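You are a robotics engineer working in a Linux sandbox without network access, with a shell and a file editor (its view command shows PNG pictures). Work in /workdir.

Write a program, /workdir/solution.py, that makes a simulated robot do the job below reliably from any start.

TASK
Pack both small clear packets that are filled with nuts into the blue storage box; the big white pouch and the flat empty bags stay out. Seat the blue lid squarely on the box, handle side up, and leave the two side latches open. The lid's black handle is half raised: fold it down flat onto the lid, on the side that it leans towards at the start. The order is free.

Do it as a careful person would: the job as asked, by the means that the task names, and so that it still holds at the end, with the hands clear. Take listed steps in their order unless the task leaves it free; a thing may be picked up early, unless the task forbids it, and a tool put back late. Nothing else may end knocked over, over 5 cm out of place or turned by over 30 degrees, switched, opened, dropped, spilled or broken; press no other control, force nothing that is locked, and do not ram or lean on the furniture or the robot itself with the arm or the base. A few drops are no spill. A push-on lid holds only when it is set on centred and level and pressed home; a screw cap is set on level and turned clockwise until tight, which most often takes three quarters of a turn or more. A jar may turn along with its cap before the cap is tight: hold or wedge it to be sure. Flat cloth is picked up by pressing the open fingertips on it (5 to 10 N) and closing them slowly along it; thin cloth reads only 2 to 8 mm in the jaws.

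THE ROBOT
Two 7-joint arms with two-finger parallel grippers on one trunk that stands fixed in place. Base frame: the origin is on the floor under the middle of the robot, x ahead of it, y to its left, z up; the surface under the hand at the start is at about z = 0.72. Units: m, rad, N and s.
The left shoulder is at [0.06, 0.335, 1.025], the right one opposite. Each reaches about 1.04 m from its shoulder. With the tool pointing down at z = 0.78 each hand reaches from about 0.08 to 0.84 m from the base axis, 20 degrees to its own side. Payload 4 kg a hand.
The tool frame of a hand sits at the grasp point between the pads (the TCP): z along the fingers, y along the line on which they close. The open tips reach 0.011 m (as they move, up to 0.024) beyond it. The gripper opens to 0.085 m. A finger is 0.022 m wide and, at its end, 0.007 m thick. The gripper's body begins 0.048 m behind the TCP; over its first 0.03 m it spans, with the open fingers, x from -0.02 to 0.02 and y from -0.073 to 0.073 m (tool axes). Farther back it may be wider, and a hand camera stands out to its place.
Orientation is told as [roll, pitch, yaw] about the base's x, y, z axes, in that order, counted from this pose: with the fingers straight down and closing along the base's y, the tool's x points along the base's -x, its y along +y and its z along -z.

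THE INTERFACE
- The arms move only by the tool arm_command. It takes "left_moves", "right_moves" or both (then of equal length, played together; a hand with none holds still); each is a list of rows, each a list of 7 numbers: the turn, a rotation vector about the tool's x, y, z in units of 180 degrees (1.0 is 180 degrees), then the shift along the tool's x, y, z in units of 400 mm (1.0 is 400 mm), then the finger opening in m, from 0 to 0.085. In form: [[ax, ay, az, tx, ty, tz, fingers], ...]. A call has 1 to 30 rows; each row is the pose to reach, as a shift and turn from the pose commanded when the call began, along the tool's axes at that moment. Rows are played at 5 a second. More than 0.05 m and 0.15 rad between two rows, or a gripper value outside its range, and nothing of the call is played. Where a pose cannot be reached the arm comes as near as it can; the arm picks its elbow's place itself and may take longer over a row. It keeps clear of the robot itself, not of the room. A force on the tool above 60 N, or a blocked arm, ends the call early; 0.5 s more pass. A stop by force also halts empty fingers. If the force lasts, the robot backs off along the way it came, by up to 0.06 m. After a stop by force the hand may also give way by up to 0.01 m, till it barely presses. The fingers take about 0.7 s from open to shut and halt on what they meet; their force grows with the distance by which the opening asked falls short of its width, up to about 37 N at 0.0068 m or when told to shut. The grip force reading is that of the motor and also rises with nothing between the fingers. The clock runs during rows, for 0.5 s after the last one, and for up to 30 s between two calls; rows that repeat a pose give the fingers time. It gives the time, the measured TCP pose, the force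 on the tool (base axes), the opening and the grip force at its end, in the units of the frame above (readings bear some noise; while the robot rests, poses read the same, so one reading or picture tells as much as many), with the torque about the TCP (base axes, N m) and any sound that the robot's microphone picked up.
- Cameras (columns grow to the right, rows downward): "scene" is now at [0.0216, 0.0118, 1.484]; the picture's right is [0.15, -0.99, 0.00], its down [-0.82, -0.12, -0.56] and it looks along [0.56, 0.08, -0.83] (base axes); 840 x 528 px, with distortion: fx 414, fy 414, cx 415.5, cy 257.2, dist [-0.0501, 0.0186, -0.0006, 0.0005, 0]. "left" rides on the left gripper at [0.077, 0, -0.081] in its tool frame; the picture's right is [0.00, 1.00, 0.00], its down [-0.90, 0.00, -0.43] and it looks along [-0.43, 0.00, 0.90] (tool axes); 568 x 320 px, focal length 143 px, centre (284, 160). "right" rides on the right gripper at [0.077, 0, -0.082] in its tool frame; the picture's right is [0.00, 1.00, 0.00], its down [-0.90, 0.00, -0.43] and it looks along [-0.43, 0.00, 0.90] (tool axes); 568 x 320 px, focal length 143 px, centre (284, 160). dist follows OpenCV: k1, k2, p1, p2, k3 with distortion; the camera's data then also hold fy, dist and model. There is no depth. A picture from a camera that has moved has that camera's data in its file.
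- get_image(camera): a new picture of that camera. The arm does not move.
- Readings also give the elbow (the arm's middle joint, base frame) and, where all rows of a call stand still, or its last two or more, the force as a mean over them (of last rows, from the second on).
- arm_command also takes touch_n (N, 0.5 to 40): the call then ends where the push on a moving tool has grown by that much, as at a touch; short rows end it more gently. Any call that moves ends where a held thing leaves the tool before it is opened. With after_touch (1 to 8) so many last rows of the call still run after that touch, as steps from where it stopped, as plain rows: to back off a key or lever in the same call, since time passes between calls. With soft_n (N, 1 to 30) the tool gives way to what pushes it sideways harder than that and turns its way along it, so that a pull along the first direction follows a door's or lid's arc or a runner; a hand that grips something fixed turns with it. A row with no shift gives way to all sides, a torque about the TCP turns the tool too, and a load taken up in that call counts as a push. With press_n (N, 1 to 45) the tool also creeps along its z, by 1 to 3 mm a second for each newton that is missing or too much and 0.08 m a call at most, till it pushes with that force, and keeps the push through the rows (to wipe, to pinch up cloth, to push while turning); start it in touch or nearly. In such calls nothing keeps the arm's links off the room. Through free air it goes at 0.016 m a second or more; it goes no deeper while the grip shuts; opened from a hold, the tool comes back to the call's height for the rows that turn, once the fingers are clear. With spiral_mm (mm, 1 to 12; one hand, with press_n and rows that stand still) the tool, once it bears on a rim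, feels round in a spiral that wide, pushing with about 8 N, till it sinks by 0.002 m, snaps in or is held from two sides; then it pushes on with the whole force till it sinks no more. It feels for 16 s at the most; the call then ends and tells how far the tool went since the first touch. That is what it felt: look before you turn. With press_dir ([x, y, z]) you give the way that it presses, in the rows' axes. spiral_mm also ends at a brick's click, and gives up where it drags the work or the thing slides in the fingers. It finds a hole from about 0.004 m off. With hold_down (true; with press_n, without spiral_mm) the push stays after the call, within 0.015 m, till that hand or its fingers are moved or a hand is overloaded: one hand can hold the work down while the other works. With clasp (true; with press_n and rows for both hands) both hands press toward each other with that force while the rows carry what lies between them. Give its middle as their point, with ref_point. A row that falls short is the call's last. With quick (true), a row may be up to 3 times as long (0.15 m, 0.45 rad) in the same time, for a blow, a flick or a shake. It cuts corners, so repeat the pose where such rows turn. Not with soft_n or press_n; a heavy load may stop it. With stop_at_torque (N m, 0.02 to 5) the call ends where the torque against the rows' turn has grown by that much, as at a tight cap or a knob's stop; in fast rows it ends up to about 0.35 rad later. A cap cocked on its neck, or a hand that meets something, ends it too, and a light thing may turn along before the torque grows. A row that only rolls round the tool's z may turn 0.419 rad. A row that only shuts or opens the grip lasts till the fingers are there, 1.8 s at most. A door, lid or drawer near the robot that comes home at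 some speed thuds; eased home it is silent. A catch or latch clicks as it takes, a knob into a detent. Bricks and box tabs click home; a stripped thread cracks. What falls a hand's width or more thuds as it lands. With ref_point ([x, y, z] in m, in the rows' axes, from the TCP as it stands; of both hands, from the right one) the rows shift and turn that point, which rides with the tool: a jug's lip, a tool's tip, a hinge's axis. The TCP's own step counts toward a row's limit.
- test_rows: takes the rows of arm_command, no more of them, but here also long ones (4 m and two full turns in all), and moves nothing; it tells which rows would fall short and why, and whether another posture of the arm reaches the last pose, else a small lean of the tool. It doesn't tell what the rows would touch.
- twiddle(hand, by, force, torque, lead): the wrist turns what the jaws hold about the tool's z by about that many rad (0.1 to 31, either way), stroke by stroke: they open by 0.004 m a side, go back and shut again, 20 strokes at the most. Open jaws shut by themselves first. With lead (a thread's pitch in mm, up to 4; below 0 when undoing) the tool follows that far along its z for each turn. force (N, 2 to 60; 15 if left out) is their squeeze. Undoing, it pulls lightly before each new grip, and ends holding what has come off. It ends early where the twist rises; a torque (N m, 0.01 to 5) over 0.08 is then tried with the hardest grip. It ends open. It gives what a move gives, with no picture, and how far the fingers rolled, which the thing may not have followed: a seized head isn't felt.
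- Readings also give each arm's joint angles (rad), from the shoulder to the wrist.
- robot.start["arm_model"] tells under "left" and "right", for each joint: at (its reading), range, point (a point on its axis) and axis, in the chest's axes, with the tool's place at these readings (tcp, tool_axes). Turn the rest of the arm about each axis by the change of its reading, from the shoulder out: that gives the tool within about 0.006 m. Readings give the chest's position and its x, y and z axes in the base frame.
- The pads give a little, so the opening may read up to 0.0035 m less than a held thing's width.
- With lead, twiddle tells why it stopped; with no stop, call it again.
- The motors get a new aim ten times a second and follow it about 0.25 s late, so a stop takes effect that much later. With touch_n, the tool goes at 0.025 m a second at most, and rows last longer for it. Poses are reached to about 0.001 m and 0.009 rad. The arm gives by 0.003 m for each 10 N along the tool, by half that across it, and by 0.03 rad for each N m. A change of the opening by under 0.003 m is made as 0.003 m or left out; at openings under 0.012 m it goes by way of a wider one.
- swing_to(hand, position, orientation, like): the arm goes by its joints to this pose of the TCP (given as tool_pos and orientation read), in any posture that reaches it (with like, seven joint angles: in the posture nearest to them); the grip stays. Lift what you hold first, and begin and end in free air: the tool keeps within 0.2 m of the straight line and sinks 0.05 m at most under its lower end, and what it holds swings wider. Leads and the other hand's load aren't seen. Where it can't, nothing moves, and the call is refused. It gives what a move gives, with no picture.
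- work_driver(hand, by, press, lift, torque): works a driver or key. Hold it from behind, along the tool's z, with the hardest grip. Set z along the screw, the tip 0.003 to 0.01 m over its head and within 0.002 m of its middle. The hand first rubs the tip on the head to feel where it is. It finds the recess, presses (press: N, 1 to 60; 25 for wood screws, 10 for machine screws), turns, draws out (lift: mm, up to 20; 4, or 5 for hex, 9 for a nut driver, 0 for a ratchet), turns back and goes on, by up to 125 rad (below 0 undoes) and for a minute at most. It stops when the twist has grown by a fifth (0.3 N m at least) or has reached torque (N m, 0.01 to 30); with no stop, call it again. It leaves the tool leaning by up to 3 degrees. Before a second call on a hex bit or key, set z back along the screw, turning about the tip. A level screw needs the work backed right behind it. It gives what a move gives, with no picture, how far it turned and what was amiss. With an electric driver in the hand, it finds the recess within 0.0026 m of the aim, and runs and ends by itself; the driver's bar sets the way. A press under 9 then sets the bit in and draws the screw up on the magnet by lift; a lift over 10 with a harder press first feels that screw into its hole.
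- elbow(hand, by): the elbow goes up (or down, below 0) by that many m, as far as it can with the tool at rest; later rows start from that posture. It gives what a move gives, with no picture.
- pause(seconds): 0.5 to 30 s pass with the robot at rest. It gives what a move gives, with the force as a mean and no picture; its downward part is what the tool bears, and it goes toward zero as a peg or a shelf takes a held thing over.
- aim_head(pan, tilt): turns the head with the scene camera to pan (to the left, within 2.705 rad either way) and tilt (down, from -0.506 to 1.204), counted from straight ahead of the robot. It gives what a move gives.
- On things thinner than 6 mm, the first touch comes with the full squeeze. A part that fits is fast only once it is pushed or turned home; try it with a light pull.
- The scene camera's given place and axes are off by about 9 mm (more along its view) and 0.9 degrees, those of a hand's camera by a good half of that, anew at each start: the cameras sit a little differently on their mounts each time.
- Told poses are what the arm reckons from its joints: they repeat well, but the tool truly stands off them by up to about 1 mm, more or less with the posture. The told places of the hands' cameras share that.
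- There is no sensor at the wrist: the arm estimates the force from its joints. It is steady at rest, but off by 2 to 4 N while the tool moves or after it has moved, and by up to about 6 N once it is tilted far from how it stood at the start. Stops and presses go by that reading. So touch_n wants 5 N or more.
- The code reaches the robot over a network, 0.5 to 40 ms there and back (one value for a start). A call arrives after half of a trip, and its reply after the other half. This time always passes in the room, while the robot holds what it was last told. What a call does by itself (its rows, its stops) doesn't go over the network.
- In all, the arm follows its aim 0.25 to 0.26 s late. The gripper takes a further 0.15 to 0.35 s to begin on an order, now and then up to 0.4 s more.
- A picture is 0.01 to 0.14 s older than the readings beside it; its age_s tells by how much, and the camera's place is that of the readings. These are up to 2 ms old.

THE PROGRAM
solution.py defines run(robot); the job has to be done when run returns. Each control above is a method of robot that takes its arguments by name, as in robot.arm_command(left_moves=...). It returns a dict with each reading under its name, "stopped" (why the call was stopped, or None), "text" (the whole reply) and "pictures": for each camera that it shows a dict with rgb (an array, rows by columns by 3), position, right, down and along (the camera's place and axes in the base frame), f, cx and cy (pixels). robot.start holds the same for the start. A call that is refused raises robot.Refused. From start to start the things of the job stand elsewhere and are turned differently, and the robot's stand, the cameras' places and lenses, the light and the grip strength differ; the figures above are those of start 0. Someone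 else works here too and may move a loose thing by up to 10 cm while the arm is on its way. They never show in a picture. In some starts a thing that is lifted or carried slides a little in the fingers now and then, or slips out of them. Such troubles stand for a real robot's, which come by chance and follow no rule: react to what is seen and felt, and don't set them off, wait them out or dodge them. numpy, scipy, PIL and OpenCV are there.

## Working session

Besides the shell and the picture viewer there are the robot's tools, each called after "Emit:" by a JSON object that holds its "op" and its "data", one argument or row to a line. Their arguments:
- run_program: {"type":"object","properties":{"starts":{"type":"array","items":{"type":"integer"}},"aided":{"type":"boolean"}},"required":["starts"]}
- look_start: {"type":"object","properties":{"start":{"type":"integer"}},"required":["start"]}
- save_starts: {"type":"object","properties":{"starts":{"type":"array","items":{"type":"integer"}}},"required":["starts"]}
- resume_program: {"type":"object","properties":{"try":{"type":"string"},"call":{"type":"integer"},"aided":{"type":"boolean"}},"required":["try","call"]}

Start 0 reads:
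t: 0.0
left_tool_pos: [0.4418, 0.1276, 1.1212]
left_orientation: [0.0, -0.004, 0.0]
left_contact_force: [0.0, 0.0, 0.0]
left_torque: [0.0, 0.0, 0.0]
left_grip_width: 0.0852
left_grasp_force: 0.1
left_joint angles: [0.08, 0.34, -0.611, 1.267, 0.194, 1.59, 2.482]
left_elbow: [0.197, 0.3249, 1.423]
right_tool_pos: [0.4065, -0.2156, 1.1381]
right_orientation: [0.002, 0.0, -0.002]
right_contact_force: [0.0, 0.0, 0.0]
right_torque: [0.0, 0.0, 0.0]
right_grip_width: 0.0852
right_grasp_force: 0.0
right_joint angles: [-0.435, 0.218, -0.953, 1.412, 0.175, 1.6, 2.637]
right_elbow: [0.1341, -0.3729, 1.4369]
chest position: [0.0002, 0.0001, 1.0248]
chest axes: [[1.0, -0.0002, 0.0], [0.0002, 1.0, 0.0], [0.0, 0.0, 1.0]]
head pan, tilt: [0.15, 0.972]
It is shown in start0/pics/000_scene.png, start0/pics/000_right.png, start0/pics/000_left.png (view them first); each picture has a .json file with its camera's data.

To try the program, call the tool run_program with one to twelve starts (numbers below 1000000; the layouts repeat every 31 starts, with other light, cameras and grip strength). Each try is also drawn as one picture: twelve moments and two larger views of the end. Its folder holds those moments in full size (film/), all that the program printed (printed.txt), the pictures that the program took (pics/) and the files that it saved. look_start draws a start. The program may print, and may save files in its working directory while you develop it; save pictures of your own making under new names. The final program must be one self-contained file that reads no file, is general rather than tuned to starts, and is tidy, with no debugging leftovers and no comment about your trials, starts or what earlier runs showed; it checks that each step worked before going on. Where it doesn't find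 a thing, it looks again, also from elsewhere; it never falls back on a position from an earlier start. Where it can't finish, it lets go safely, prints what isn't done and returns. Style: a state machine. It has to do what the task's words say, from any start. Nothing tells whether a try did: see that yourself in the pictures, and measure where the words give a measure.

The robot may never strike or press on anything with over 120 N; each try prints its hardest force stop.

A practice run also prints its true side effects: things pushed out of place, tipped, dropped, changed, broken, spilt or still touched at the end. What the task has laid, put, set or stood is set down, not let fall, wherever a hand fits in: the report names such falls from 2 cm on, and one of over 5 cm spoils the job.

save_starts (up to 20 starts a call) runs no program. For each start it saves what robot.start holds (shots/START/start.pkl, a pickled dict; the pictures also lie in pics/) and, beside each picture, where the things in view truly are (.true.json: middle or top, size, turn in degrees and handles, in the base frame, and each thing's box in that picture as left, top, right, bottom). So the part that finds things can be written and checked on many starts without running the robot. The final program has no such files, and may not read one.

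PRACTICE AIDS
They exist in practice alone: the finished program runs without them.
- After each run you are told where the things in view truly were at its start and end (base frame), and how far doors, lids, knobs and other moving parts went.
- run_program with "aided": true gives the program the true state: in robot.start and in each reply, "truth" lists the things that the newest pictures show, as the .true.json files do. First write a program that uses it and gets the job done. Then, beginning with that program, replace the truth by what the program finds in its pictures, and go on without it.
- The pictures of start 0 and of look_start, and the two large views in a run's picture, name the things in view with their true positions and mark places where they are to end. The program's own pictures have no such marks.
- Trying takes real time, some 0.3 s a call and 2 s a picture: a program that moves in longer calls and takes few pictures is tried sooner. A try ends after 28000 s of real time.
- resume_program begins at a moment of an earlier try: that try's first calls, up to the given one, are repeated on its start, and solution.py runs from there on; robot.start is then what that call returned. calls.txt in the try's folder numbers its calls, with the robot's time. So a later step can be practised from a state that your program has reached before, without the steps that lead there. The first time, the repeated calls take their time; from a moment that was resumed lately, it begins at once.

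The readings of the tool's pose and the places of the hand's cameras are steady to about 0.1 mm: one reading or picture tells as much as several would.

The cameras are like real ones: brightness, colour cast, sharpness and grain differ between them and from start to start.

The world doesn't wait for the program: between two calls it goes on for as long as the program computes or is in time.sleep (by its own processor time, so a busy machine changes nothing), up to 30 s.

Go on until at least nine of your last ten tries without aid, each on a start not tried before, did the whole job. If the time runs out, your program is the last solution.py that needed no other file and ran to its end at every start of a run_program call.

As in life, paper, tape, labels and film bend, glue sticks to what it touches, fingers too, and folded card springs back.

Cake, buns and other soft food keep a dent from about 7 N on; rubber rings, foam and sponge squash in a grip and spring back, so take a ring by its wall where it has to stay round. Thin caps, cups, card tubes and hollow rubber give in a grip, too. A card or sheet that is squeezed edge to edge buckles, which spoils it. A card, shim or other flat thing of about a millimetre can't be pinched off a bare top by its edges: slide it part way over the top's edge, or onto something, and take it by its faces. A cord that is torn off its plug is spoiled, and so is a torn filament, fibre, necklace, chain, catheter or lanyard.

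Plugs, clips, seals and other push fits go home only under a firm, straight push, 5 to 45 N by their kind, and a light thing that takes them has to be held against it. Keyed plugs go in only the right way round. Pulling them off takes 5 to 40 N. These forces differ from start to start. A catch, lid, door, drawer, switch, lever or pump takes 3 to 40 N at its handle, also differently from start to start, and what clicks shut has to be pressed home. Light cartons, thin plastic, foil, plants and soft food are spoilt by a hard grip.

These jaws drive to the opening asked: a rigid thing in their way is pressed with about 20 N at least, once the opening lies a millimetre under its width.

```bash
cd /workdir; ls -laR . | head -60; cat start0/pics/*.json; nproc; python3 -c "import cv2, scipy, numpy; print(cv2.__version__, scipy.__version__, numpy.__version__)"; pip list 2>/dev/null
```

```text
.:
total 16
drwxr-xr-x  4 agent agent 4096 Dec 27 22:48 .
drwxr-xr-x 22 root  root  4096 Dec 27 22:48 ..
drwxr-xr-x  2 agent agent 4096 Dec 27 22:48 pics
drwxr-xr-x  3 agent agent 4096 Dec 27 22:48 start0

./pics:
total 8
drwxr-xr-x 2 agent agent 4096 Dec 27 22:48 .
drwxr-xr-x 4 agent agent 4096 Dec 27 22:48 ..

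./start0:
total 12
drwxr-xr-x 3 agent agent 4096 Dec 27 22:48 .
drwxr-xr-x 4 agent agent 4096 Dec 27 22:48 ..
drwxr-xr-x 2 agent agent 4096 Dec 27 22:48 pics

./start0/pics:
total 1196
drwxr-xr-x 2 agent agent   4096 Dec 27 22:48 .
drwxr-xr-x 3 agent agent   4096 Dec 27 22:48 ..
-rw-r--r-- 1 agent agent    195 Jan  1  1970 000_left.json
-rw-r--r-- 1 agent agent 263158 Jan  1  1970 000_left.png
-rw-r--r-- 1 agent agent    194 Jan  1  1970 000_right.json
-rw-r--r-- 1 agent agent 302775 Jan  1  1970 000_right.png
-rw-r--r-- 1 agent agent    274 Jan  1  1970 000_scene.json
-rw-r--r-- 1 agent agent 633616 Jan  1  1970 000_scene.png
{"position": [0.3643, 0.1279, 1.203], "right": [0.0001, 1.0, -0.0007], "down": [0.9017, 0.0002, 0.4323], "along": [0.4323, -0.0007, -0.9017], "f": 142.6, "cx": 284.0, "cy": 160.0, "age_s": 0.028}{"position": [0.3301, -0.2156, 1.2184], "right": [0.0006, 1.0, 0.0013], "down": [0.9035, -0.001, 0.4286], "along": [0.4286, 0.001, -0.9035], "f": 142.6, "cx": 284.0, "cy": 160.0, "age_s": 0.025}{"position": [0.0216, 0.0118, 1.484], "right": [0.15, -0.9887, 0.0], "down": [-0.8167, -0.1239, -0.5636], "along": [0.5572, 0.0845, -0.8261], "f": 414.0, "cx": 415.5, "cy": 257.2, "fy": 414.0, "dist": [-0.0501, 0.0186, -0.0006, 0.0005, 0], "model": "radial", "age_s": 0.045}2
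4.12.0 1.16.1 2.3.5
```

View /workdir/start0/pics/000_scene.png

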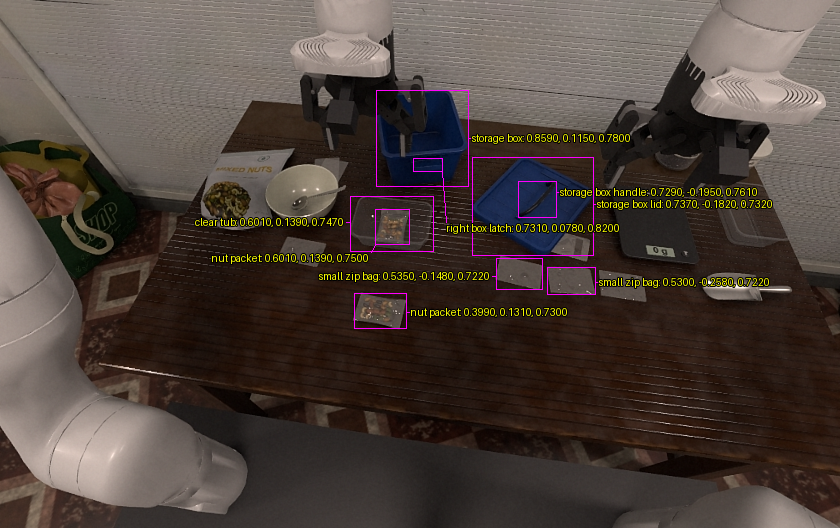

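View /workdir/start0/pics/000_left.png

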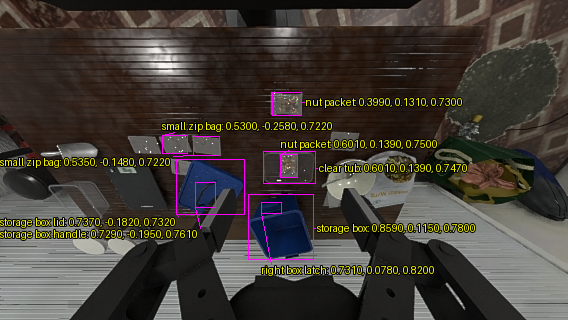

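View /workdir/start0/pics/000_right.png

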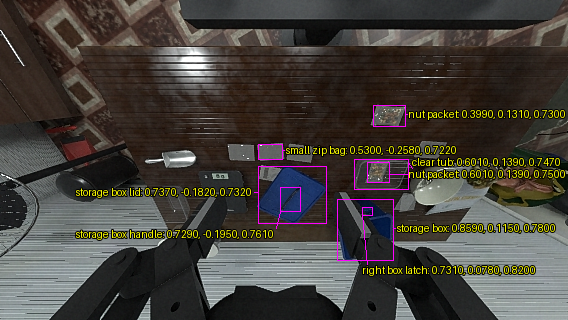

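Emit:
{"op": "save_starts", "data": {
  "starts": [0,1,2,3,4,5,6,7,8,9,10,11,12,13,14,15,16,17,18,19]
}}

```text
shots/0: start.pkl, pics/000_scene.true.json, pics/000_right.true.json, pics/000_left.true.json
shots/1: start.pkl, pics/000_scene.true.json, pics/000_right.true.json, pics/000_left.true.json
shots/2: start.pkl, pics/000_scene.true.json, pics/000_right.true.json, pics/000_left.true.json
shots/3: start.pkl, pics/000_scene.true.json, pics/000_right.true.json, pics/000_left.true.json
shots/4: start.pkl, pics/000_scene.true.json, pics/000_right.true.json, pics/000_left.true.json
shots/5: start.pkl, pics/000_scene.true.json, pics/000_right.true.json, pics/000_left.true.json
shots/6: start.pkl, pics/000_scene.true.json, pics/000_right.true.json, pics/000_left.true.json
shots/7: start.pkl, pics/000_scene.true.json, pics/000_right.true.json, pics/000_left.true.json
shots/8: start.pkl, pics/000_scene.true.json, pics/000_right.true.json, pics/000_left.true.json
shots/9: start.pkl, pics/000_scene.true.json, pics/000_right.true.json, pics/000_left.true.json
shots/10: start.pkl, pics/000_scene.true.json, pics/000_right.true.json, pics/000_left.true.json
shots/11: start.pkl, pics/000_scene.true.json, pics/000_right.true.json, pics/000_left.true.json
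shots/12: start.pkl, pics/000_scene.true.json, pics/000_right.true.json, pics/000_left.true.json
shots/13: start.pkl, pics/000_scene.true.json, pics/000_right.true.json, pics/000_left.true.json
shots/14: start.pkl, pics/000_scene.true.json, pics/000_right.true.json, pics/000_left.true.json
shots/15: start.pkl, pics/000_scene.true.json, pics/000_right.true.json, pics/000_left.true.json
shots/16: start.pkl, pics/000_scene.true.json, pics/000_right.true.json, pics/000_left.true.json
shots/17: start.pkl, pics/000_scene.true.json, pics/000_right.true.json, pics/000_left.true.json
shots/18: start.pkl, pics/000_scene.true.json, pics/000_right.true.json, pics/000_left.true.json
shots/19: start.pkl, pics/000_scene.true.json, pics/000_right.true.json, pics/000_left.true.json
```

```bash
cd /workdir; ls -R shots/0; cat shots/0/pics/000_scene.true.json; echo; python3 -c "
import pickle
s=pickle.load(open('shots/0/start.pkl','rb'))
for k,v in s.items():
    if k=='pictures':
        for c,p in v.items(): print(c,{a:(b.shape if hasattr(b,'shape') and b.size>9 else b) for a,b in p.items()})
    else: print(k,repr(v))
"
```

```text
shots/0:
pics
start.pkl

shots/0/pics:
000_left.json
000_left.png
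000_left.true.json
000_right.json
000_right.png
000_right.true.json
000_scene.json
000_scene.png
000_scene.true.json
{"time_s": 0.0, "things": [{"name": "nut packet", "centre": [0.601, 0.139, 0.75], "size": [0.065, 0.095, 0.02], "yaw": -90.0, "tilt": 0, "foot_top_z": [0.74, 0.76], "box": [375, 209, 409, 244]}, {"name": "storage box", "centre": [0.859, 0.115, 0.78], "size": [0.237, 0.199, 0.12], "yaw": -164.0, "tilt": 0, "foot_top_z": [0.72, 0.84], "box": [376, 90, 468, 186]}, {"name": "nut packet", "centre": [0.399, 0.131, 0.73], "size": [0.065, 0.095, 0.02], "yaw": 177.0, "tilt": 0, "foot_top_z": [0.72, 0.74], "box": [354, 293, 406, 328]}, {"name": "storage box lid", "centre": [0.737, -0.182, 0.732], "size": [0.248, 0.21, 0.02], "yaw": 148.0, "tilt": 1, "foot_top_z": [0.72, 0.743], "box": [472, 157, 593, 255]}, {"name": "storage box handle", "centre": [0.729, -0.195, 0.761], "handles": [[0.726, -0.2, 0.768]], "moves": "turns", "axis": [-0.85, 0.53, 0.0], "pivot": [0.737, -0.182, 0.738], "now": 54.8, "shut_open": [0.0, 180.0], "box": [518, 181, 556, 217]}, {"name": "clear tub", "centre": [0.601, 0.139, 0.747], "size": [0.171, 0.119, 0.055], "yaw": -90.0, "tilt": 0, "foot_top_z": [0.72, 0.775], "box": [350, 196, 433, 251]}, {"name": "right box latch", "centre": [0.731, 0.078, 0.82], "handles": [[0.716, 0.074, 0.819]], "moves": "turns", "axis": [0.28, -0.96, 0.0], "pivot": [0.743, 0.082, 0.823], "now": 80.0, "shut_open": [0.0, 80.0], "box": [413, 158, 442, 171]}, {"name": "small zip bag", "centre": [0.53, -0.258, 0.722], "corners": [[0.566, -0.305, 0.722], [0.558, -0.21, 0.722], [0.493, -0.216, 0.722], [0.502, -0.31, 0.722]], "top_z": 0.723, "box": [547, 267, 595, 294]}, {"name": "small zip bag", "centre": [0.535, -0.148, 0.722], "corners": [[0.574, -0.108, 0.722], [0.509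, -0.099, 0.722], [0.496, -0.193, 0.722], [0.561, -0.202, 0.722]], "top_z": 0.723, "box": [496, 258, 542, 289]}]}
stopped None
text 't: 0.0\nleft_tool_pos: [0.4418, 0.1276, 1.1212]\nleft_orientation: [0.0, -0.004, 0.0]\nleft_contact_force: [0.0, 0.0, 0.0]\nleft_torque: [0.0, 0.0, 0.0]\nleft_grip_width: 0.0852\nleft_grasp_force: 0.1\nleft_joint angles: [0.08, 0.34, -0.611, 1.267, 0.194, 1.59, 2.482]\nleft_elbow: [0.197, 0.3249, 1.423]\nright_tool_pos: [0.4065, -0.2156, 1.1381]\nright_orientation: [0.002, 0.0, -0.002]\nright_contact_force: [0.0, 0.0, 0.0]\nright_torque: [0.0, 0.0, 0.0]\nright_grip_width: 0.0852\nright_grasp_force: 0.0\nright_joint angles: [-0.435, 0.218, -0.953, 1.412, 0.175, 1.6, 2.637]\nright_elbow: [0.1341, -0.3729, 1.4369]\nchest position: [0.0002, 0.0001, 1.0248]\nchest axes: [[1.0, -0.0002, 0.0], [0.0002, 1.0, 0.0], [0.0, 0.0, 1.0]]\nhead pan, tilt: [0.15, 0.972]'
t 0.0
left_tool_pos [0.4418, 0.1276, 1.1212]
left_orientation [0.0, -0.004, 0.0]
left_contact_force [0.0, 0.0, 0.0]
left_torque [0.0, 0.0, 0.0]
left_grip_width 0.0852
left_grasp_force 0.1
left_joint angles [0.08, 0.34, -0.611, 1.267, 0.194, 1.59, 2.482]
left_elbow [0.197, 0.3249, 1.423]
right_tool_pos [0.4065, -0.2156, 1.1381]
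right_orientation [0.002, 0.0, -0.002]
right_contact_force [0.0, 0.0, 0.0]
right_torque [0.0, 0.0, 0.0]
right_grip_width 0.0852
right_grasp_force 0.0
right_joint angles [-0.435, 0.218, -0.953, 1.412, 0.175, 1.6, 2.637]
right_elbow [0.1341, -0.3729, 1.4369]
chest position [0.0002, 0.0001, 1.0248]
chest axes [[1.0, -0.0002, 0.0], [0.0002, 1.0, 0.0], [0.0, 0.0, 1.0]]
head pan, tilt [0.15, 0.972]
scene {'position': array([0.0216, 0.0118, 1.484 ]), 'right': array([ 0.15  , -0.9887,  0.    ]), 'down': array([-0.8167, -0.1239, -0.5636]), 'along': array([ 0.5572,  0.0845, -0.8261]), 'f': 414.0, 'cx': 415.5, 'cy': 257.2, 'fy': 414.0, 'dist': array([-0.0501,  0.0186, -0.0006,  0.0005,  0.    ]), 'model': 'radial', 'age_s': 0.045, 'rgb': (528, 840, 3)}
right {'position': array([ 0.3301, -0.2156,  1.2184]), 'right': array([6.0e-04, 1.0e+00, 1.3e-03]), 'down': array([ 0.9035, -0.001 ,  0.4286]), 'along': array([ 0.4286,  0.001 , -0.9035]), 'f': 142.6, 'cx': 284.0, 'cy': 160.0, 'age_s': 0.025, 'rgb': (320, 568, 3)}
left {'position': array([0.3643, 0.1279, 1.203 ]), 'right': array([ 1.e-04,  1.e+00, -7.e-04]), 'down': array([9.017e-01, 2.000e-04, 4.323e-01]), 'along': array([ 4.323e-01, -7.000e-04, -9.017e-01]), 'f': 142.6, 'cx': 284.0, 'cy': 160.0, 'age_s': 0.028, 'rgb': (320, 568, 3)}
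arm_model {'left': {'at': [0.08063, 0.33964, -0.61087, 1.26763, 0.19426, 1.5893, 2.48221], 'range': [[-3.05433, 3.05433], [-2.19911, 2.19911], [-3.05433, 3.05433], [0.03491, 2.53073], [-3.05433, 3.05433], [-2.04204, 2.04204], [-3.05433, 3.05433]], 'point': [[0.06, 0.33, -0.1284], [0.0604, 0.3354, 0.0], [0.1308, 0.3361, 0.1984], [0.1968, 0.3255, 0.398], [0.3575, 0.1928, 0.4036], [0.4411, 0.1277, 0.4058], [0.4415, 0.1276, 0.2383]], 'axis': [[0.0, 0.0, -1.0], [0.0806, 0.9967, 0.0], [0.332, -0.0268, 0.9429], [0.605, 0.773, -0.191], [0.7898, -0.613, 0.021], [0.6131, 0.79, 0.002], [0.0032, 0.0001, -1.0]], 'slides': [False, False, False, False, False, False, False], 'tcp': [0.442, 0.1276, 0.0963], 'tool_axes': [[-1.0, 0.0006, -0.0032], [0.0006, 1.0, 0.0001], [0.0032, 0.0001, -1.0]]}, 'right': {'at': [-0.43441, 0.21764, -0.95347, 1.41197, 0.17506, 1.60099, 2.63789], 'range': [[-3.05433, 3.05433], [-2.19911, 2.19911], [-3.05433, 3.05433], [0.03491, 2.53073], [-3.05433, 3.05433], [-2.04204, 2.04204], [-3.05433, 3.05433]], 'point': [[0.06, -0.33, -0.1284], [0.0577, -0.3349, 0.0], [0.0963, -0.3598, 0.2054], [0.1344, -0.3734, 0.4119], [0.314, -0.2677, 0.4195], [0.4067, -0.2165, 0.4228], [0.4066, -0.216, 0.2553]], 'axis': [[0.0, 0.0, 1.0], [0.4208, 0.9071, 0.0], [-0.1959, 0.0909, -0.9764], [-0.4786, 0.8602, 0.1761], [-0.8761, -0.4811, -0.0309], [-0.4814, 0.8765, 0.0021], [0.0004, -0.0022, 1.0]], 'slides': [False, False, False, False, False, False, False], 'tcp': [0.4065, -0.2157, 0.1133], 'tool_axes': [[-1.0, 0.0015, 0.0004], [0.0015, 1.0, 0.0022], [-0.0004, 0.0022, -1.0]]}}
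```

View /workdir/shots/0/pics/000_scene.png

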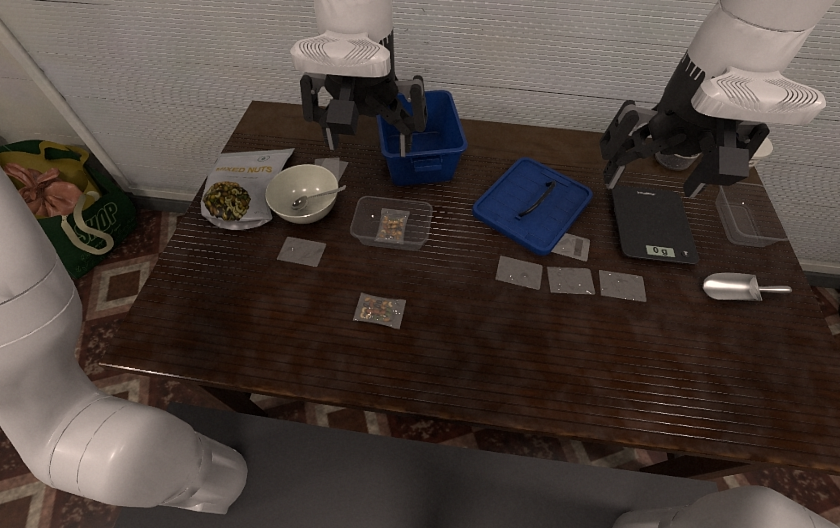

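Emit:
{"op": "save_starts", "data": {
  "starts": [20,21,22,23,24,25,26,27,28,29,30]
}}

```text
shots/20: start.pkl, pics/000_scene.true.json, pics/000_right.true.json, pics/000_left.true.json
shots/21: start.pkl, pics/000_scene.true.json, pics/000_right.true.json, pics/000_left.true.json
shots/22: start.pkl, pics/000_scene.true.json, pics/000_right.true.json, pics/000_left.true.json
shots/23: start.pkl, pics/000_scene.true.json, pics/000_right.true.json, pics/000_left.true.json
shots/24: start.pkl, pics/000_scene.true.json, pics/000_right.true.json, pics/000_left.true.json
shots/25: start.pkl, pics/000_scene.true.json, pics/000_right.true.json, pics/000_left.true.json
shots/26: start.pkl, pics/000_scene.true.json, pics/000_right.true.json, pics/000_left.true.json
shots/27: start.pkl, pics/000_scene.true.json, pics/000_right.true.json, pics/000_left.true.json
shots/28: start.pkl, pics/000_scene.true.json, pics/000_right.true.json, pics/000_left.true.json
shots/29: start.pkl, pics/000_scene.true.json, pics/000_right.true.json, pics/000_left.true.json
shots/30: start.pkl, pics/000_scene.true.json, pics/000_right.true.json, pics/000_left.true.json
```

```bash
cd /workdir; cat > summ.py <<'E'
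import json,glob,pickle
for s in range(31):
    T={}
    for c in ['scene','left','right']:
        for t in json.load(open(f'shots/{s}/pics/000_{c}.true.json'))['things']:
            T[(t['name'],tuple(t.get('centre',[])))]=t
    st=pickle.load(open(f'shots/{s}/start.pkl','rb'))
    print('---',s,st['left_tool_pos'],st['right_tool_pos'],st['head pan, tilt'],st['chest position'])
    for k in sorted(T):
        t=T[k]
        if 'zip' in t['name']: continue
        print('  ',t['name'],t['centre'],t.get('size',''),t.get('yaw',''),t.get('tilt',''),t.get('foot_top_z',''),t.get('now',''),t.get('axis',''))
E
python3 summ.py | head -150
```

```text
--- 0 [0.4418, 0.1276, 1.1212] [0.4065, -0.2156, 1.1381] [0.15, 0.972] [0.0002, 0.0001, 1.0248]
   clear tub [0.601, 0.139, 0.747] [0.171, 0.119, 0.055] -90.0 0 [0.72, 0.775]  
   nut packet [0.399, 0.131, 0.73] [0.065, 0.095, 0.02] 177.0 0 [0.72, 0.74]  
   nut packet [0.601, 0.139, 0.75] [0.065, 0.095, 0.02] -90.0 0 [0.74, 0.76]  
   right box latch [0.731, 0.078, 0.82]     80.0 [0.28, -0.96, 0.0]
   storage box [0.859, 0.115, 0.78] [0.237, 0.199, 0.12] -164.0 0 [0.72, 0.84]  
   storage box handle [0.729, -0.195, 0.761]     54.8 [-0.85, 0.53, 0.0]
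   storage box lid [0.737, -0.182, 0.732] [0.248, 0.21, 0.02] 148.0 1 [0.72, 0.743]  
--- 1 [0.43, 0.1625, 1.1036] [0.3876, -0.2475, 1.1318] [0.244, 0.824] [0.0, 0.0002, 1.0247]
   clear tub [0.601, 0.139, 0.747] [0.171, 0.119, 0.055] -90.0 0 [0.72, 0.775]  
   nut packet [0.381, -0.014, 0.73] [0.065, 0.095, 0.02] 172.0 0 [0.72, 0.74]  
   nut packet [0.601, 0.139, 0.75] [0.065, 0.095, 0.02] -90.0 0 [0.74, 0.76]  
   storage box [0.81, 0.096, 0.78] [0.237, 0.199, 0.12] 98.0 0 [0.72, 0.84]  
   storage box handle [0.918, -0.207, 0.759]     54.8 [0.11, 0.99, 0.0]
   storage box lid [0.934, -0.209, 0.73] [0.248, 0.21, 0.02] 84.0 0 [0.72, 0.74]  
--- 2 [0.4292, 0.1658, 1.132] [0.4323, -0.156, 1.1466] [-0.209, 0.902] [-0.0001, -0.0002, 1.0248]
   clear tub [0.651, 0.189, 0.747] [0.171, 0.119, 0.055] -90.0 0 [0.72, 0.775]  
   nut packet [0.344, 0.201, 0.73] [0.065, 0.095, 0.02] -50.0 0 [0.72, 0.74]  
   nut packet [0.651, 0.189, 0.75] [0.065, 0.095, 0.02] -90.0 0 [0.74, 0.76]  
   storage box [0.851, 0.118, 0.78] [0.237, 0.199, 0.12] 102.0 0 [0.72, 0.84]  
   storage box handle [0.778, -0.179, 0.76]     54.8 [-1.0, 0.05, 0.01]
   storage box lid [0.779, -0.163, 0.732] [0.248, 0.21, 0.02] 177.0 1 [0.72, 0.743]  
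--- 3 [0.4146, 0.1995, 1.1456] [0.4973, -0.2189, 1.0581] [-0.042, 0.885] [-0.0001, 0.0001, 1.0247]
   nut packet [0.325, 0.156, 0.73] [0.065, 0.095, 0.02] -109.0 0 [0.72, 0.74]  
   nut packet [0.651, 0.139, 0.75] [0.065, 0.095, 0.02] -90.0 0 [0.74, 0.76]  
   storage box [0.889, 0.094, 0.78] [0.237, 0.199, 0.12] -90.0 0 [0.72, 0.84]  
   storage box handle [0.878, -0.186, 0.759]     54.8 [0.99, 0.16, 0.0]
   storage box lid [0.88, -0.201, 0.73] [0.248, 0.21, 0.02] 9.0 0 [0.72, 0.74]  
--- 4 [0.4414, 0.1311, 1.1292] [0.4813, -0.2529, 1.0555] [-0.065, 0.901] [0.0, 0.0001, 1.0248]
   clear tub [0.651, 0.139, 0.747] [0.171, 0.119, 0.055] -90.0 0 [0.72, 0.775]  
   nut packet [0.309, -0.066, 0.73] [0.065, 0.095, 0.02] 151.0 0 [0.72, 0.74]  
   nut packet [0.651, 0.139, 0.75] [0.065, 0.095, 0.02] -90.0 0 [0.74, 0.76]  
   right box latch [0.736, 0.103, 0.82]     80.0 [0.0, -1.0, 0.0]
   storage box [0.87, 0.103, 0.78] [0.237, 0.199, 0.12] 180.0 0 [0.72, 0.84]  
   storage box handle [0.818, -0.21, 0.76]     54.7 [-0.64, 0.77, 0.0]
   storage box lid [0.83, -0.2, 0.731] [0.248, 0.21, 0.02] 130.0 1 [0.72, 0.742]  
--- 5 [0.4157, 0.196, 1.1422] [0.4274, -0.1709, 1.1434] [-0.335, 0.81] [-0.0001, -0.0001, 1.0249]
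   nut packet [0.425, 0.001, 0.73] [0.065, 0.095, 0.02] 106.0 0 [0.72, 0.74]  
   nut packet [0.651, 0.189, 0.75] [0.065, 0.095, 0.02] -90.0 0 [0.74, 0.76]  
   storage box [0.971, 0.128, 0.78] [0.237, 0.199, 0.12] 177.0 0 [0.72, 0.84]  
   storage box handle [0.983, -0.138, 0.759]     54.8 [0.99, -0.16, 0.0]
   storage box lid [0.98, -0.153, 0.73] [0.248, 0.21, 0.02] -9.0 0 [0.72, 0.74]  
--- 6 [0.4367, 0.1442, 1.1066] [0.4135, -0.2013, 1.1394] [-0.031, 0.902] [0.0001, -0.0001, 1.0249]
   clear tub [0.6, 0.139, 0.747] [0.171, 0.119, 0.055] -90.0 0 [0.72, 0.775]  
   nut packet [0.297, 0.194, 0.73] [0.065, 0.095, 0.02] -128.0 0 [0.72, 0.74]  
   nut packet [0.6, 0.139, 0.75] [0.065, 0.095, 0.02] -90.0 0 [0.74, 0.76]  
   storage box [0.897, 0.107, 0.78] [0.237, 0.199, 0.12] -84.0 0 [0.72, 0.84]  
   storage box handle [0.84, -0.178, 0.759]     54.8 [0.94, -0.33, 0.0]
   storage box lid [0.835, -0.193, 0.73] [0.248, 0.21, 0.02] -19.0 0 [0.72, 0.74]  
--- 7 [0.3622, 0.1028, 1.1507] [0.4114, -0.2058, 1.1223] [0.045, 0.937] [-0.0001, 0.0001, 1.0248]
   nut packet [0.291, -0.14, 0.73] [0.065, 0.095, 0.02] -77.0 0 [0.72, 0.74]  
   nut packet [0.601, 0.089, 0.75] [0.065, 0.095, 0.02] -90.0 0 [0.74, 0.76]  
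   storage box [0.751, 0.089, 0.78] [0.237, 0.199, 0.12] -90.0 0 [0.72, 0.84]  
   storage box handle [0.915, -0.251, 0.759]     54.8 [-0.86, 0.5, 0.0]
   storage box lid [0.923, -0.237, 0.73] [0.248, 0.21, 0.02] 150.0 0 [0.72, 0.74]  
--- 8 [0.4391, 0.1379, 1.066] [0.4842, -0.2464, 1.0673] [0.141, 0.986] [0.0, 0.0, 1.0249]
   bowl [0.644, 0.353, 0.756] [0.164, 0.164, 0.071] -90.0 0 [0.72, 0.791]  
   clear tub [0.601, 0.139, 0.747] [0.171, 0.119, 0.055] -90.0 0 [0.72, 0.775]  
   kitchen scale tare button [0.624, -0.515, 0.739]     -0.0 [0.0, 0.0, -1.0]
   left box latch [0.751, 0.272, 0.82]     80.0 [-1.0, 0.0, 0.0]
   nut packet [0.3, -0.09, 0.73] [0.065, 0.095, 0.02] -2.0 0 [0.72, 0.74]  
   nut packet [0.601, 0.139, 0.75] [0.065, 0.095, 0.02] -90.0 0 [0.74, 0.76]  
   right box latch [0.751, 0.005, 0.82]     80.0 [1.0, 0.0, 0.0]
   spoon [0.646, 0.32, 0.769] [0.161, 0.039, 0.017] 94.0 33 [0.718, 0.821]  
   storage box [0.751, 0.139, 0.78] [0.237, 0.199, 0.12] -90.0 0 [0.72, 0.84]  
   storage box handle [0.776, -0.204, 0.76]     54.9 [-0.97, -0.25, 0.01]
   storage box lid [0.772, -0.189, 0.732] [0.248, 0.21, 0.02] -165.0 1 [0.72, 0.743]  
--- 9 [0.4466, 0.1098, 1.067] [0.4025, -0.2219, 1.1551] [0.223, 0.801] [-0.0, -0.0001, 1.0247]
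   bowl [0.644, 0.353, 0.756] [0.164, 0.164, 0.071] -90.0 0 [0.72, 0.791]  
   clear tub [0.601, 0.139, 0.747] [0.171, 0.119, 0.055] -90.0 0 [0.72, 0.775]  
   nut packet [0.413, -0.146, 0.73] [0.065, 0.095, 0.02] -14.0 0 [0.72, 0.74]  
   nut packet [0.601, 0.139, 0.75] [0.065, 0.095, 0.02] -90.0 0 [0.74, 0.76]  
   right box latch [0.761, 0.141, 0.82]     80.0 [-0.19, -0.98, 0.0]
   spoon [0.646, 0.32, 0.769] [0.161, 0.039, 0.017] 94.0 33 [0.718, 0.821]  
   storage box [0.892, 0.115, 0.78] [0.237, 0.199, 0.12] 169.0 0 [0.72, 0.84]  
   storage box handle [0.731, -0.19, 0.76]     54.7 [0.47, 0.88, -0.01]
   storage box lid [0.745, -0.198, 0.732] [0.248, 0.21, 0.02] 62.0 1 [0.72, 0.744]  
--- 10 [0.3601, 0.1082, 1.144] [0.4089, -0.2106, 1.1528] [-0.098, 0.836] [0.0, 0.0001, 1.0249]
   nut packet [0.371, 0.158, 0.73] [0.065, 0.095, 0.02] -39.0 0 [0.72, 0.74]  
   nut packet [0.651, 0.139, 0.75] [0.065, 0.095, 0.02] -90.0 0 [0.74, 0.76]  
   storage box [0.801, 0.139, 0.78] [0.237, 0.199, 0.12] -90.0 0 [0.72, 0.84]  
   storage box handle [0.984, -0.154, 0.759]     54.8 [-0.96, -0.28, 0.0]
   storage box lid [0.98, -0.139, 0.73] [0.248, 0.21, 0.02] -164.0 0 [0.72, 0.74]  
--- 11 [0.436, 0.1468, 1.1214] [0.4322, -0.1566, 1.0948] [-0.251, 0.942] [0.0, 0.0001, 1.0249]
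   clear tub [0.651, 0.139, 0.747] [0.171, 0.119, 0.055] -90.0 0 [0.72, 0.775]  
   nut packet [0.294, 0.253, 0.73] [0.065, 0.095, 0.02] 178.0 0 [0.72, 0.74]  
   nut packet [0.651, 0.139, 0.75] [0.065, 0.095, 0.02] -90.0 0 [0.74, 0.76]  
   storage box [0.801, 0.139, 0.78] [0.237, 0.199, 0.12] -90.0 0 [0.72, 0.84]  
   storage box handle [0.865, -0.191, 0.759]     54.8 [0.07, 1.0, 0.0]
   storage box lid [0.881, -0.192, 0.73] [0.248, 0.21, 0.02] 86.0 0 [0.72, 0.74]  
--- 12 [0.4303, 0.1622, 1.1024] [0.4697, -0.2736, 1.0909] [-0.044, 1.025] [0.0, -0.0, 1.0246]
   bowl [0.644, 0.303, 0.756] [0.164, 0.164, 0.071] -90.0 0 [0.72, 0.791]  
   clear tub [0.601, 0.089, 0.747] [0.171, 0.119, 0.055] -90.0 0 [0.72, 0.775]  
   left box latch [0.751, 0.222, 0.82]     80.0 [-1.0, 0.0, 0.0]
   nut packet [0.331, -0.061, 0.73] [0.065, 0.095, 0.02] -179.0 0 [0.72, 0.74]  
   nut packet [0.601, 0.089, 0.75] [0.065, 0.095, 0.02] -90.0 0 [0.74, 0.76]  
   spoon [0.646, 0.27, 0.769] [0.161, 0.039, 0.017] 94.0 33 [0.718, 0.821]  
   storage box [0.751, 0.089, 0.78] [0.237, 0.199, 0.12] -90.0 0 [0.72, 0.84]  
   storage box handle [0.791, -0.193, 0.759]     54.8 [0.9, 0.44, 0.0]
   storage box lid [0.798, -0.207, 0.73] [0.248, 0.21, 0.02] 26.0 0 [0.72, 0.74]  
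--- 13 [0.4546, 0.2979, 1.0923] [0.4342, -0.1513, 1.0532] [0.216, 0.86] [-0.0001, 0.0001, 1.0249]
   bowl [0.644, 0.453, 0.756] [0.164, 0.164, 0.071] -90.0 0 [0.72, 0.791]  
   clear tub [0.601, 0.239, 0.747] [0.171, 0.119, 0.055] -90.0 0 [0.72, 0.775]  
   left box latch [0.751, 0.372, 0.82]     80.0 [-1.0, 0.0, 0.0]
   nut packet [0.475, 0.142, 0.73] [0.065, 0.095, 0.02] 6.0 0 [0.72, 0.74]  
   nut packet [0.601, 0.239, 0.75] [0.065, 0.095, 0.02] -90.0 0 [0.74, 0.76]  
   right box latch [0.751, 0.105, 0.82]     80.0 [1.0, 0.0, 0.0]
   spoon [0.646, 0.42, 0.769] [0.161, 0.039, 0.017] 94.0 33 [0.718, 0.821]  
   storage box [0.751, 0.239, 0.78] [0.237, 0.199, 0.12] -90.0 0 [0.72, 0.84]  
   storage box handle [0.919, -0.082, 0.759]     54.8 [-0.77, 0.64, 0.0]
   storage box lid [0.929, -0.07, 0.73] [0.248, 0.21, 0.02] 140.0 0 [0.72, 0.74]  
--- 14 [0.4933, 0.2274, 1.0574] [0.4352, -0.1473, 1.1281] [-0.096, 0.885] [0.0002, -0.0001, 1.0249]
   bowl [0.644, 0.403, 0.756] [0.164, 0.164, 0.071] -90.0 0 [0.72, 0.791]  
   clear tub [0.601, 0.189, 0.747] [0.171, 0.119, 0.055] -90.0 0 [0.72, 0.775]  
   left box latch [0.751, 0.322, 0.82]     80.0 [-1.0, 0.0, 0.0]
   nut packet [0.473, 0.185, 0.73] [0.065, 0.095, 0.02] 10.0 0 [0.72, 0.74]  
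   nut packet [0.601, 0.189, 0.75] [0.065, 0.095, 0.02] -90.0 0 [0.74, 0.76]  
   right box latch [0.751, 0.055, 0.82]     80.0 [1.0, 0.0, 0.0]
   spoon [0.646, 0.37, 0.769] [0.161, 0.039, 0.017] 94.0 33 [0.718, 0.821]  
   storage box [0.751, 0.189, 0.78] [0.237, 0.199, 0.12] -90.0 0 [0.72, 0.84]  
   storage box handle [0.857, -0.159, 0.759]     54.8 [-0.98, 0.2, 0.0]
   storage box lid [0.86, -0.143, 0.73] [0.248, 0.21, 0.02] 168.0 0 [0.72, 0.74]  
--- 15 [0.4213, 0.1846, 1.1363] [0.4149, -0.1987, 1.1533] [-0.173, 1.044] [0.0001, -0.0001, 1.0249]
   clear tub [0.601, 0.089, 0.747] [0.171, 0.119, 0.055] -90.0 0 [0.72, 0.775]  
   nut packet [0.409, 0.22, 0.73] [0.065, 0.095, 0.02] 133.0 0 [0.72, 0.74]  
   nut packet [0.601, 0.089, 0.75] [0.065, 0.095, 0.02] -90.0 0 [0.74, 0.76]  
   storage box [0.889, 0.092, 0.78] [0.237, 0.199, 0.12] 10.0 0 [0.72, 0.84]  
   storage box handle [0.936, -0.243, 0.759]     54.8 [0.97, -0.24, 0.0]
   storage box lid [0.932, -0.258, 0.73] [0.248, 0.21, 0.02] -14.0 0 [0.72, 0.74]  
--- 16 [0.4129, 0.2023, 1.1176] [0.4373, -0.1424, 1.1003] [-0.051, 0.808] [-0.0001, 0.0, 1.0248]
   clear tub [0.651, 0.139, 0.747] [0.171, 0.119, 0.055] -90.0 0 [0.72, 0.775]  
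   nut packet [0.463, -0.141, 0.73] [0.065, 0.095, 0.02] 3.0 0 [0.72, 0.74]  
   nut packet [0.651, 0.139, 0.75] [0.065, 0.095, 0.02] -90.0 0 [0.74, 0.76]  
   storage box [0.917, 0.181, 0.78] [0.237, 0.199, 0.12] -3.0 0 [0.72, 0.84]  
   storage box handle [0.882, -0.083, 0.759]     54.8 [0.12, 0.99, 0.0]
   storage box lid [0.898, -0.085, 0.73] [0.248, 0.21, 0.02] 83.0 0 [0.72, 0.74]  
--- 17 [0.4263, 0.1723, 1.0645] [0.4309, -0.1599, 1.0979] [0.019, 0.792] [0.0, 0.0001, 1.0249]
   bowl [0.644, 0.353, 0.756] [0.164, 0.164, 0.071] -90.0 0 [0.72, 0.791]  
   clear tub [0.601, 0.139, 0.747] [0.171, 0.119, 0.055] -90.0 0 [0.72, 0.775]  
   left box latch [0.8, 0.205, 0.82]     80.0 [-0.62, -0.78, 0.0]
   nut packet [0.428, 0.234, 0.73] [0.065, 0.095, 0.02] -145.0 0 [0.72, 0.74]  
   nut packet [0.601, 0.139, 0.75] [0.065, 0.095, 0.02] -90.0 0 [0.74, 0.76]  
   spoon [0.646, 0.32, 0.769] [0.161, 0.039, 0.017] 94.0 33 [0.718, 0.821]  
   storage box [0.904, 0.122, 0.78] [0.237, 0.199, 0.12] -39.0 0 [0.72, 0.84]  
   storage box handle [0.888, -0.198, 0.759]     54.8 [-0.3, 0.96, 0.0]
   storage box lid [0.903, -0.193, 0.73] [0.248, 0.21, 0.02] 107.0 0 [0.72, 0.74]  
--- 18 [0.4453, 0.1153, 1.0885] [0.4507, -0.3039, 1.0789] [-0.389, 0.929] [-0.0001, 0.0, 1.0248]
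   bowl [0.644, 0.303, 0.756] [0.164, 0.164, 0.071] -90.0 0 [0.72, 0.791]  
   clear tub [0.601, 0.089, 0.747] [0.171, 0.119, 0.055] -90.0 0 [0.72, 0.775]  
   left box latch [0.751, 0.222, 0.82]     80.0 [-1.0, 0.0, 0.0]Exception ignored on flushing sys.stdout:
BrokenPipeError: [Errno 32] Broken pipe
```

```bash
cd /workdir; python3 summ.py | grep -E "^---|storage box \[|lid|nut packet" | sed -n 109,200p; python3 -c "
from PIL import Image
for g in range(3):
    im=Image.new('RGB',(840*2,528*2))
    for i in range(4):
        im.paste(Image.open(f'shots/{g*4+i+1}/pics/000_scene.png'),(840*(i%2),528*(i//2)))
    im.save(f'pics/m{g}.png')
"
```

```text
   storage box [0.898, 0.122, 0.78] [0.237, 0.199, 0.12] 6.0 0 [0.72, 0.84]  
   storage box lid [0.765, -0.226, 0.731] [0.248, 0.21, 0.02] -90.0 1 [0.72, 0.742]  
--- 22 [0.436, 0.1466, 1.0623] [0.4066, -0.2151, 1.0924] [-0.246, 0.819] [0.0, -0.0, 1.0248]
   nut packet [0.451, -0.123, 0.73] [0.065, 0.095, 0.02] 176.0 0 [0.72, 0.74]  
   nut packet [0.601, 0.139, 0.75] [0.065, 0.095, 0.02] -90.0 0 [0.74, 0.76]  
   storage box [0.938, 0.161, 0.78] [0.237, 0.199, 0.12] -17.0 0 [0.72, 0.84]  
   storage box lid [0.931, -0.235, 0.73] [0.248, 0.21, 0.02] 10.0 0 [0.72, 0.74]  
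--- 23 [0.4274, 0.1683, 1.1286] [0.4301, -0.1619, 1.1057] [0.33, 0.813] [-0.0001, 0.0002, 1.0247]
   nut packet [0.386, 0.196, 0.73] [0.065, 0.095, 0.02] 21.0 0 [0.72, 0.74]  
   nut packet [0.601, 0.139, 0.75] [0.065, 0.095, 0.02] -90.0 0 [0.74, 0.76]  
   storage box [0.89, 0.159, 0.78] [0.237, 0.199, 0.12] 176.0 0 [0.72, 0.84]  
   storage box lid [0.79, -0.148, 0.73] [0.248, 0.21, 0.02] 98.0 0 [0.72, 0.74]  
--- 24 [0.4384, 0.1379, 1.0909] [0.4303, -0.1629, 1.1506] [0.141, 0.937] [0.0001, -0.0001, 1.0248]
   nut packet [0.315, 0.118, 0.73] [0.065, 0.095, 0.02] -92.0 0 [0.72, 0.74]  
   nut packet [0.601, 0.139, 0.75] [0.065, 0.095, 0.02] -90.0 0 [0.74, 0.76]  
   storage box [0.751, 0.139, 0.78] [0.237, 0.199, 0.12] -90.0 0 [0.72, 0.84]  
   storage box lid [0.7, -0.21, 0.731] [0.248, 0.21, 0.02] -97.0 0 [0.72, 0.742]  
--- 25 [0.4475, 0.1057, 1.1106] [0.4584, -0.291, 1.0795] [0.197, 0.969] [-0.0001, 0.0, 1.0249]
   nut packet [0.439, -0.08, 0.73] [0.065, 0.095, 0.02] -152.0 0 [0.72, 0.74]  
   nut packet [0.601, 0.139, 0.75] [0.065, 0.095, 0.02] -90.0 0 [0.74, 0.76]  
   storage box [0.751, 0.139, 0.78] [0.237, 0.199, 0.12] -90.0 0 [0.72, 0.84]  
   storage box lid [0.694, -0.226, 0.732] [0.248, 0.21, 0.02] 97.0 1 [0.72, 0.743]  
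--- 26 [0.3594, 0.1115, 1.1521] [0.411, -0.2061, 1.1218] [-0.267, 0.939] [-0.0, -0.0, 1.0249]
   nut packet [0.453, 0.037, 0.73] [0.065, 0.095, 0.02] -50.0 0 [0.72, 0.74]  
   nut packet [0.651, 0.089, 0.75] [0.065, 0.095, 0.02] -90.0 0 [0.74, 0.76]  
   storage box [0.854, 0.079, 0.78] [0.237, 0.199, 0.12] -86.0 0 [0.72, 0.84]  
   storage box lid [0.854, -0.252, 0.73] [0.248, 0.21, 0.02] -115.0 0 [0.72, 0.74]  
--- 27 [0.4192, 0.189, 1.0964] [0.4363, -0.1452, 1.1218] [0.002, 0.911] [-0.0, 0.0001, 1.0248]
   nut packet [0.475, 0.217, 0.73] [0.065, 0.095, 0.02] 38.0 0 [0.72, 0.74]  
   nut packet [0.651, 0.139, 0.75] [0.065, 0.095, 0.02] -90.0 0 [0.74, 0.76]  
   storage box [0.87, 0.125, 0.78] [0.237, 0.199, 0.12] 97.0 0 [0.72, 0.84]  
   storage box lid [0.961, -0.181, 0.73] [0.248, 0.21, 0.02] -38.0 0 [0.72, 0.74]  
--- 28 [0.4155, 0.1967, 1.0976] [0.427, -0.1685, 1.0682] [-0.267, 0.972] [0.0, 0.0001, 1.0248]
   nut packet [0.404, 0.214, 0.73] [0.065, 0.095, 0.02] 169.0 0 [0.72, 0.74]  
   nut packet [0.65, 0.139, 0.75] [0.065, 0.095, 0.02] -90.0 0 [0.74, 0.76]  
   storage box [0.88, 0.12, 0.78] [0.237, 0.199, 0.12] -14.0 0 [0.72, 0.84]  
   storage box lid [0.782, -0.19, 0.732] [0.248, 0.21, 0.02] 106.0 1 [0.72, 0.743]  
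--- 29 [0.3948, 0.2358, 1.1598] [0.4297, -0.1635, 1.1066] [0.103, 1.0] [0.0, 0.0, 1.0247]
   nut packet [0.341, 0.245, 0.73] [0.065, 0.095, 0.02] 36.0 0 [0.72, 0.74]  
   nut packet [0.601, 0.139, 0.75] [0.065, 0.095, 0.02] -90.0 0 [0.74, 0.76]  
   storage box [0.751, 0.139, 0.78] [0.237, 0.199, 0.12] -90.0 0 [0.72, 0.84]  
   storage box lid [0.755, -0.11, 0.73] [0.248, 0.21, 0.02] 0.0 0 [0.72, 0.74]  
--- 30 [0.4399, 0.1342, 1.1] [0.4679, -0.2766, 1.0712] [0.206, 0.977] [-0.0001, -0.0001, 1.0248]
   nut packet [0.432, 0.284, 0.73] [0.065, 0.095, 0.02] -173.0 0 [0.72, 0.74]  
   nut packet [0.601, 0.089, 0.75] [0.065, 0.095, 0.02] -90.0 0 [0.74, 0.76]  
   storage box [0.751, 0.089, 0.78] [0.237, 0.199, 0.12] -90.0 0 [0.72, 0.84]  
   storage box lid [0.902, -0.219, 0.73] [0.248, 0.21, 0.02] 22.0 0 [0.72, 0.74]  
```

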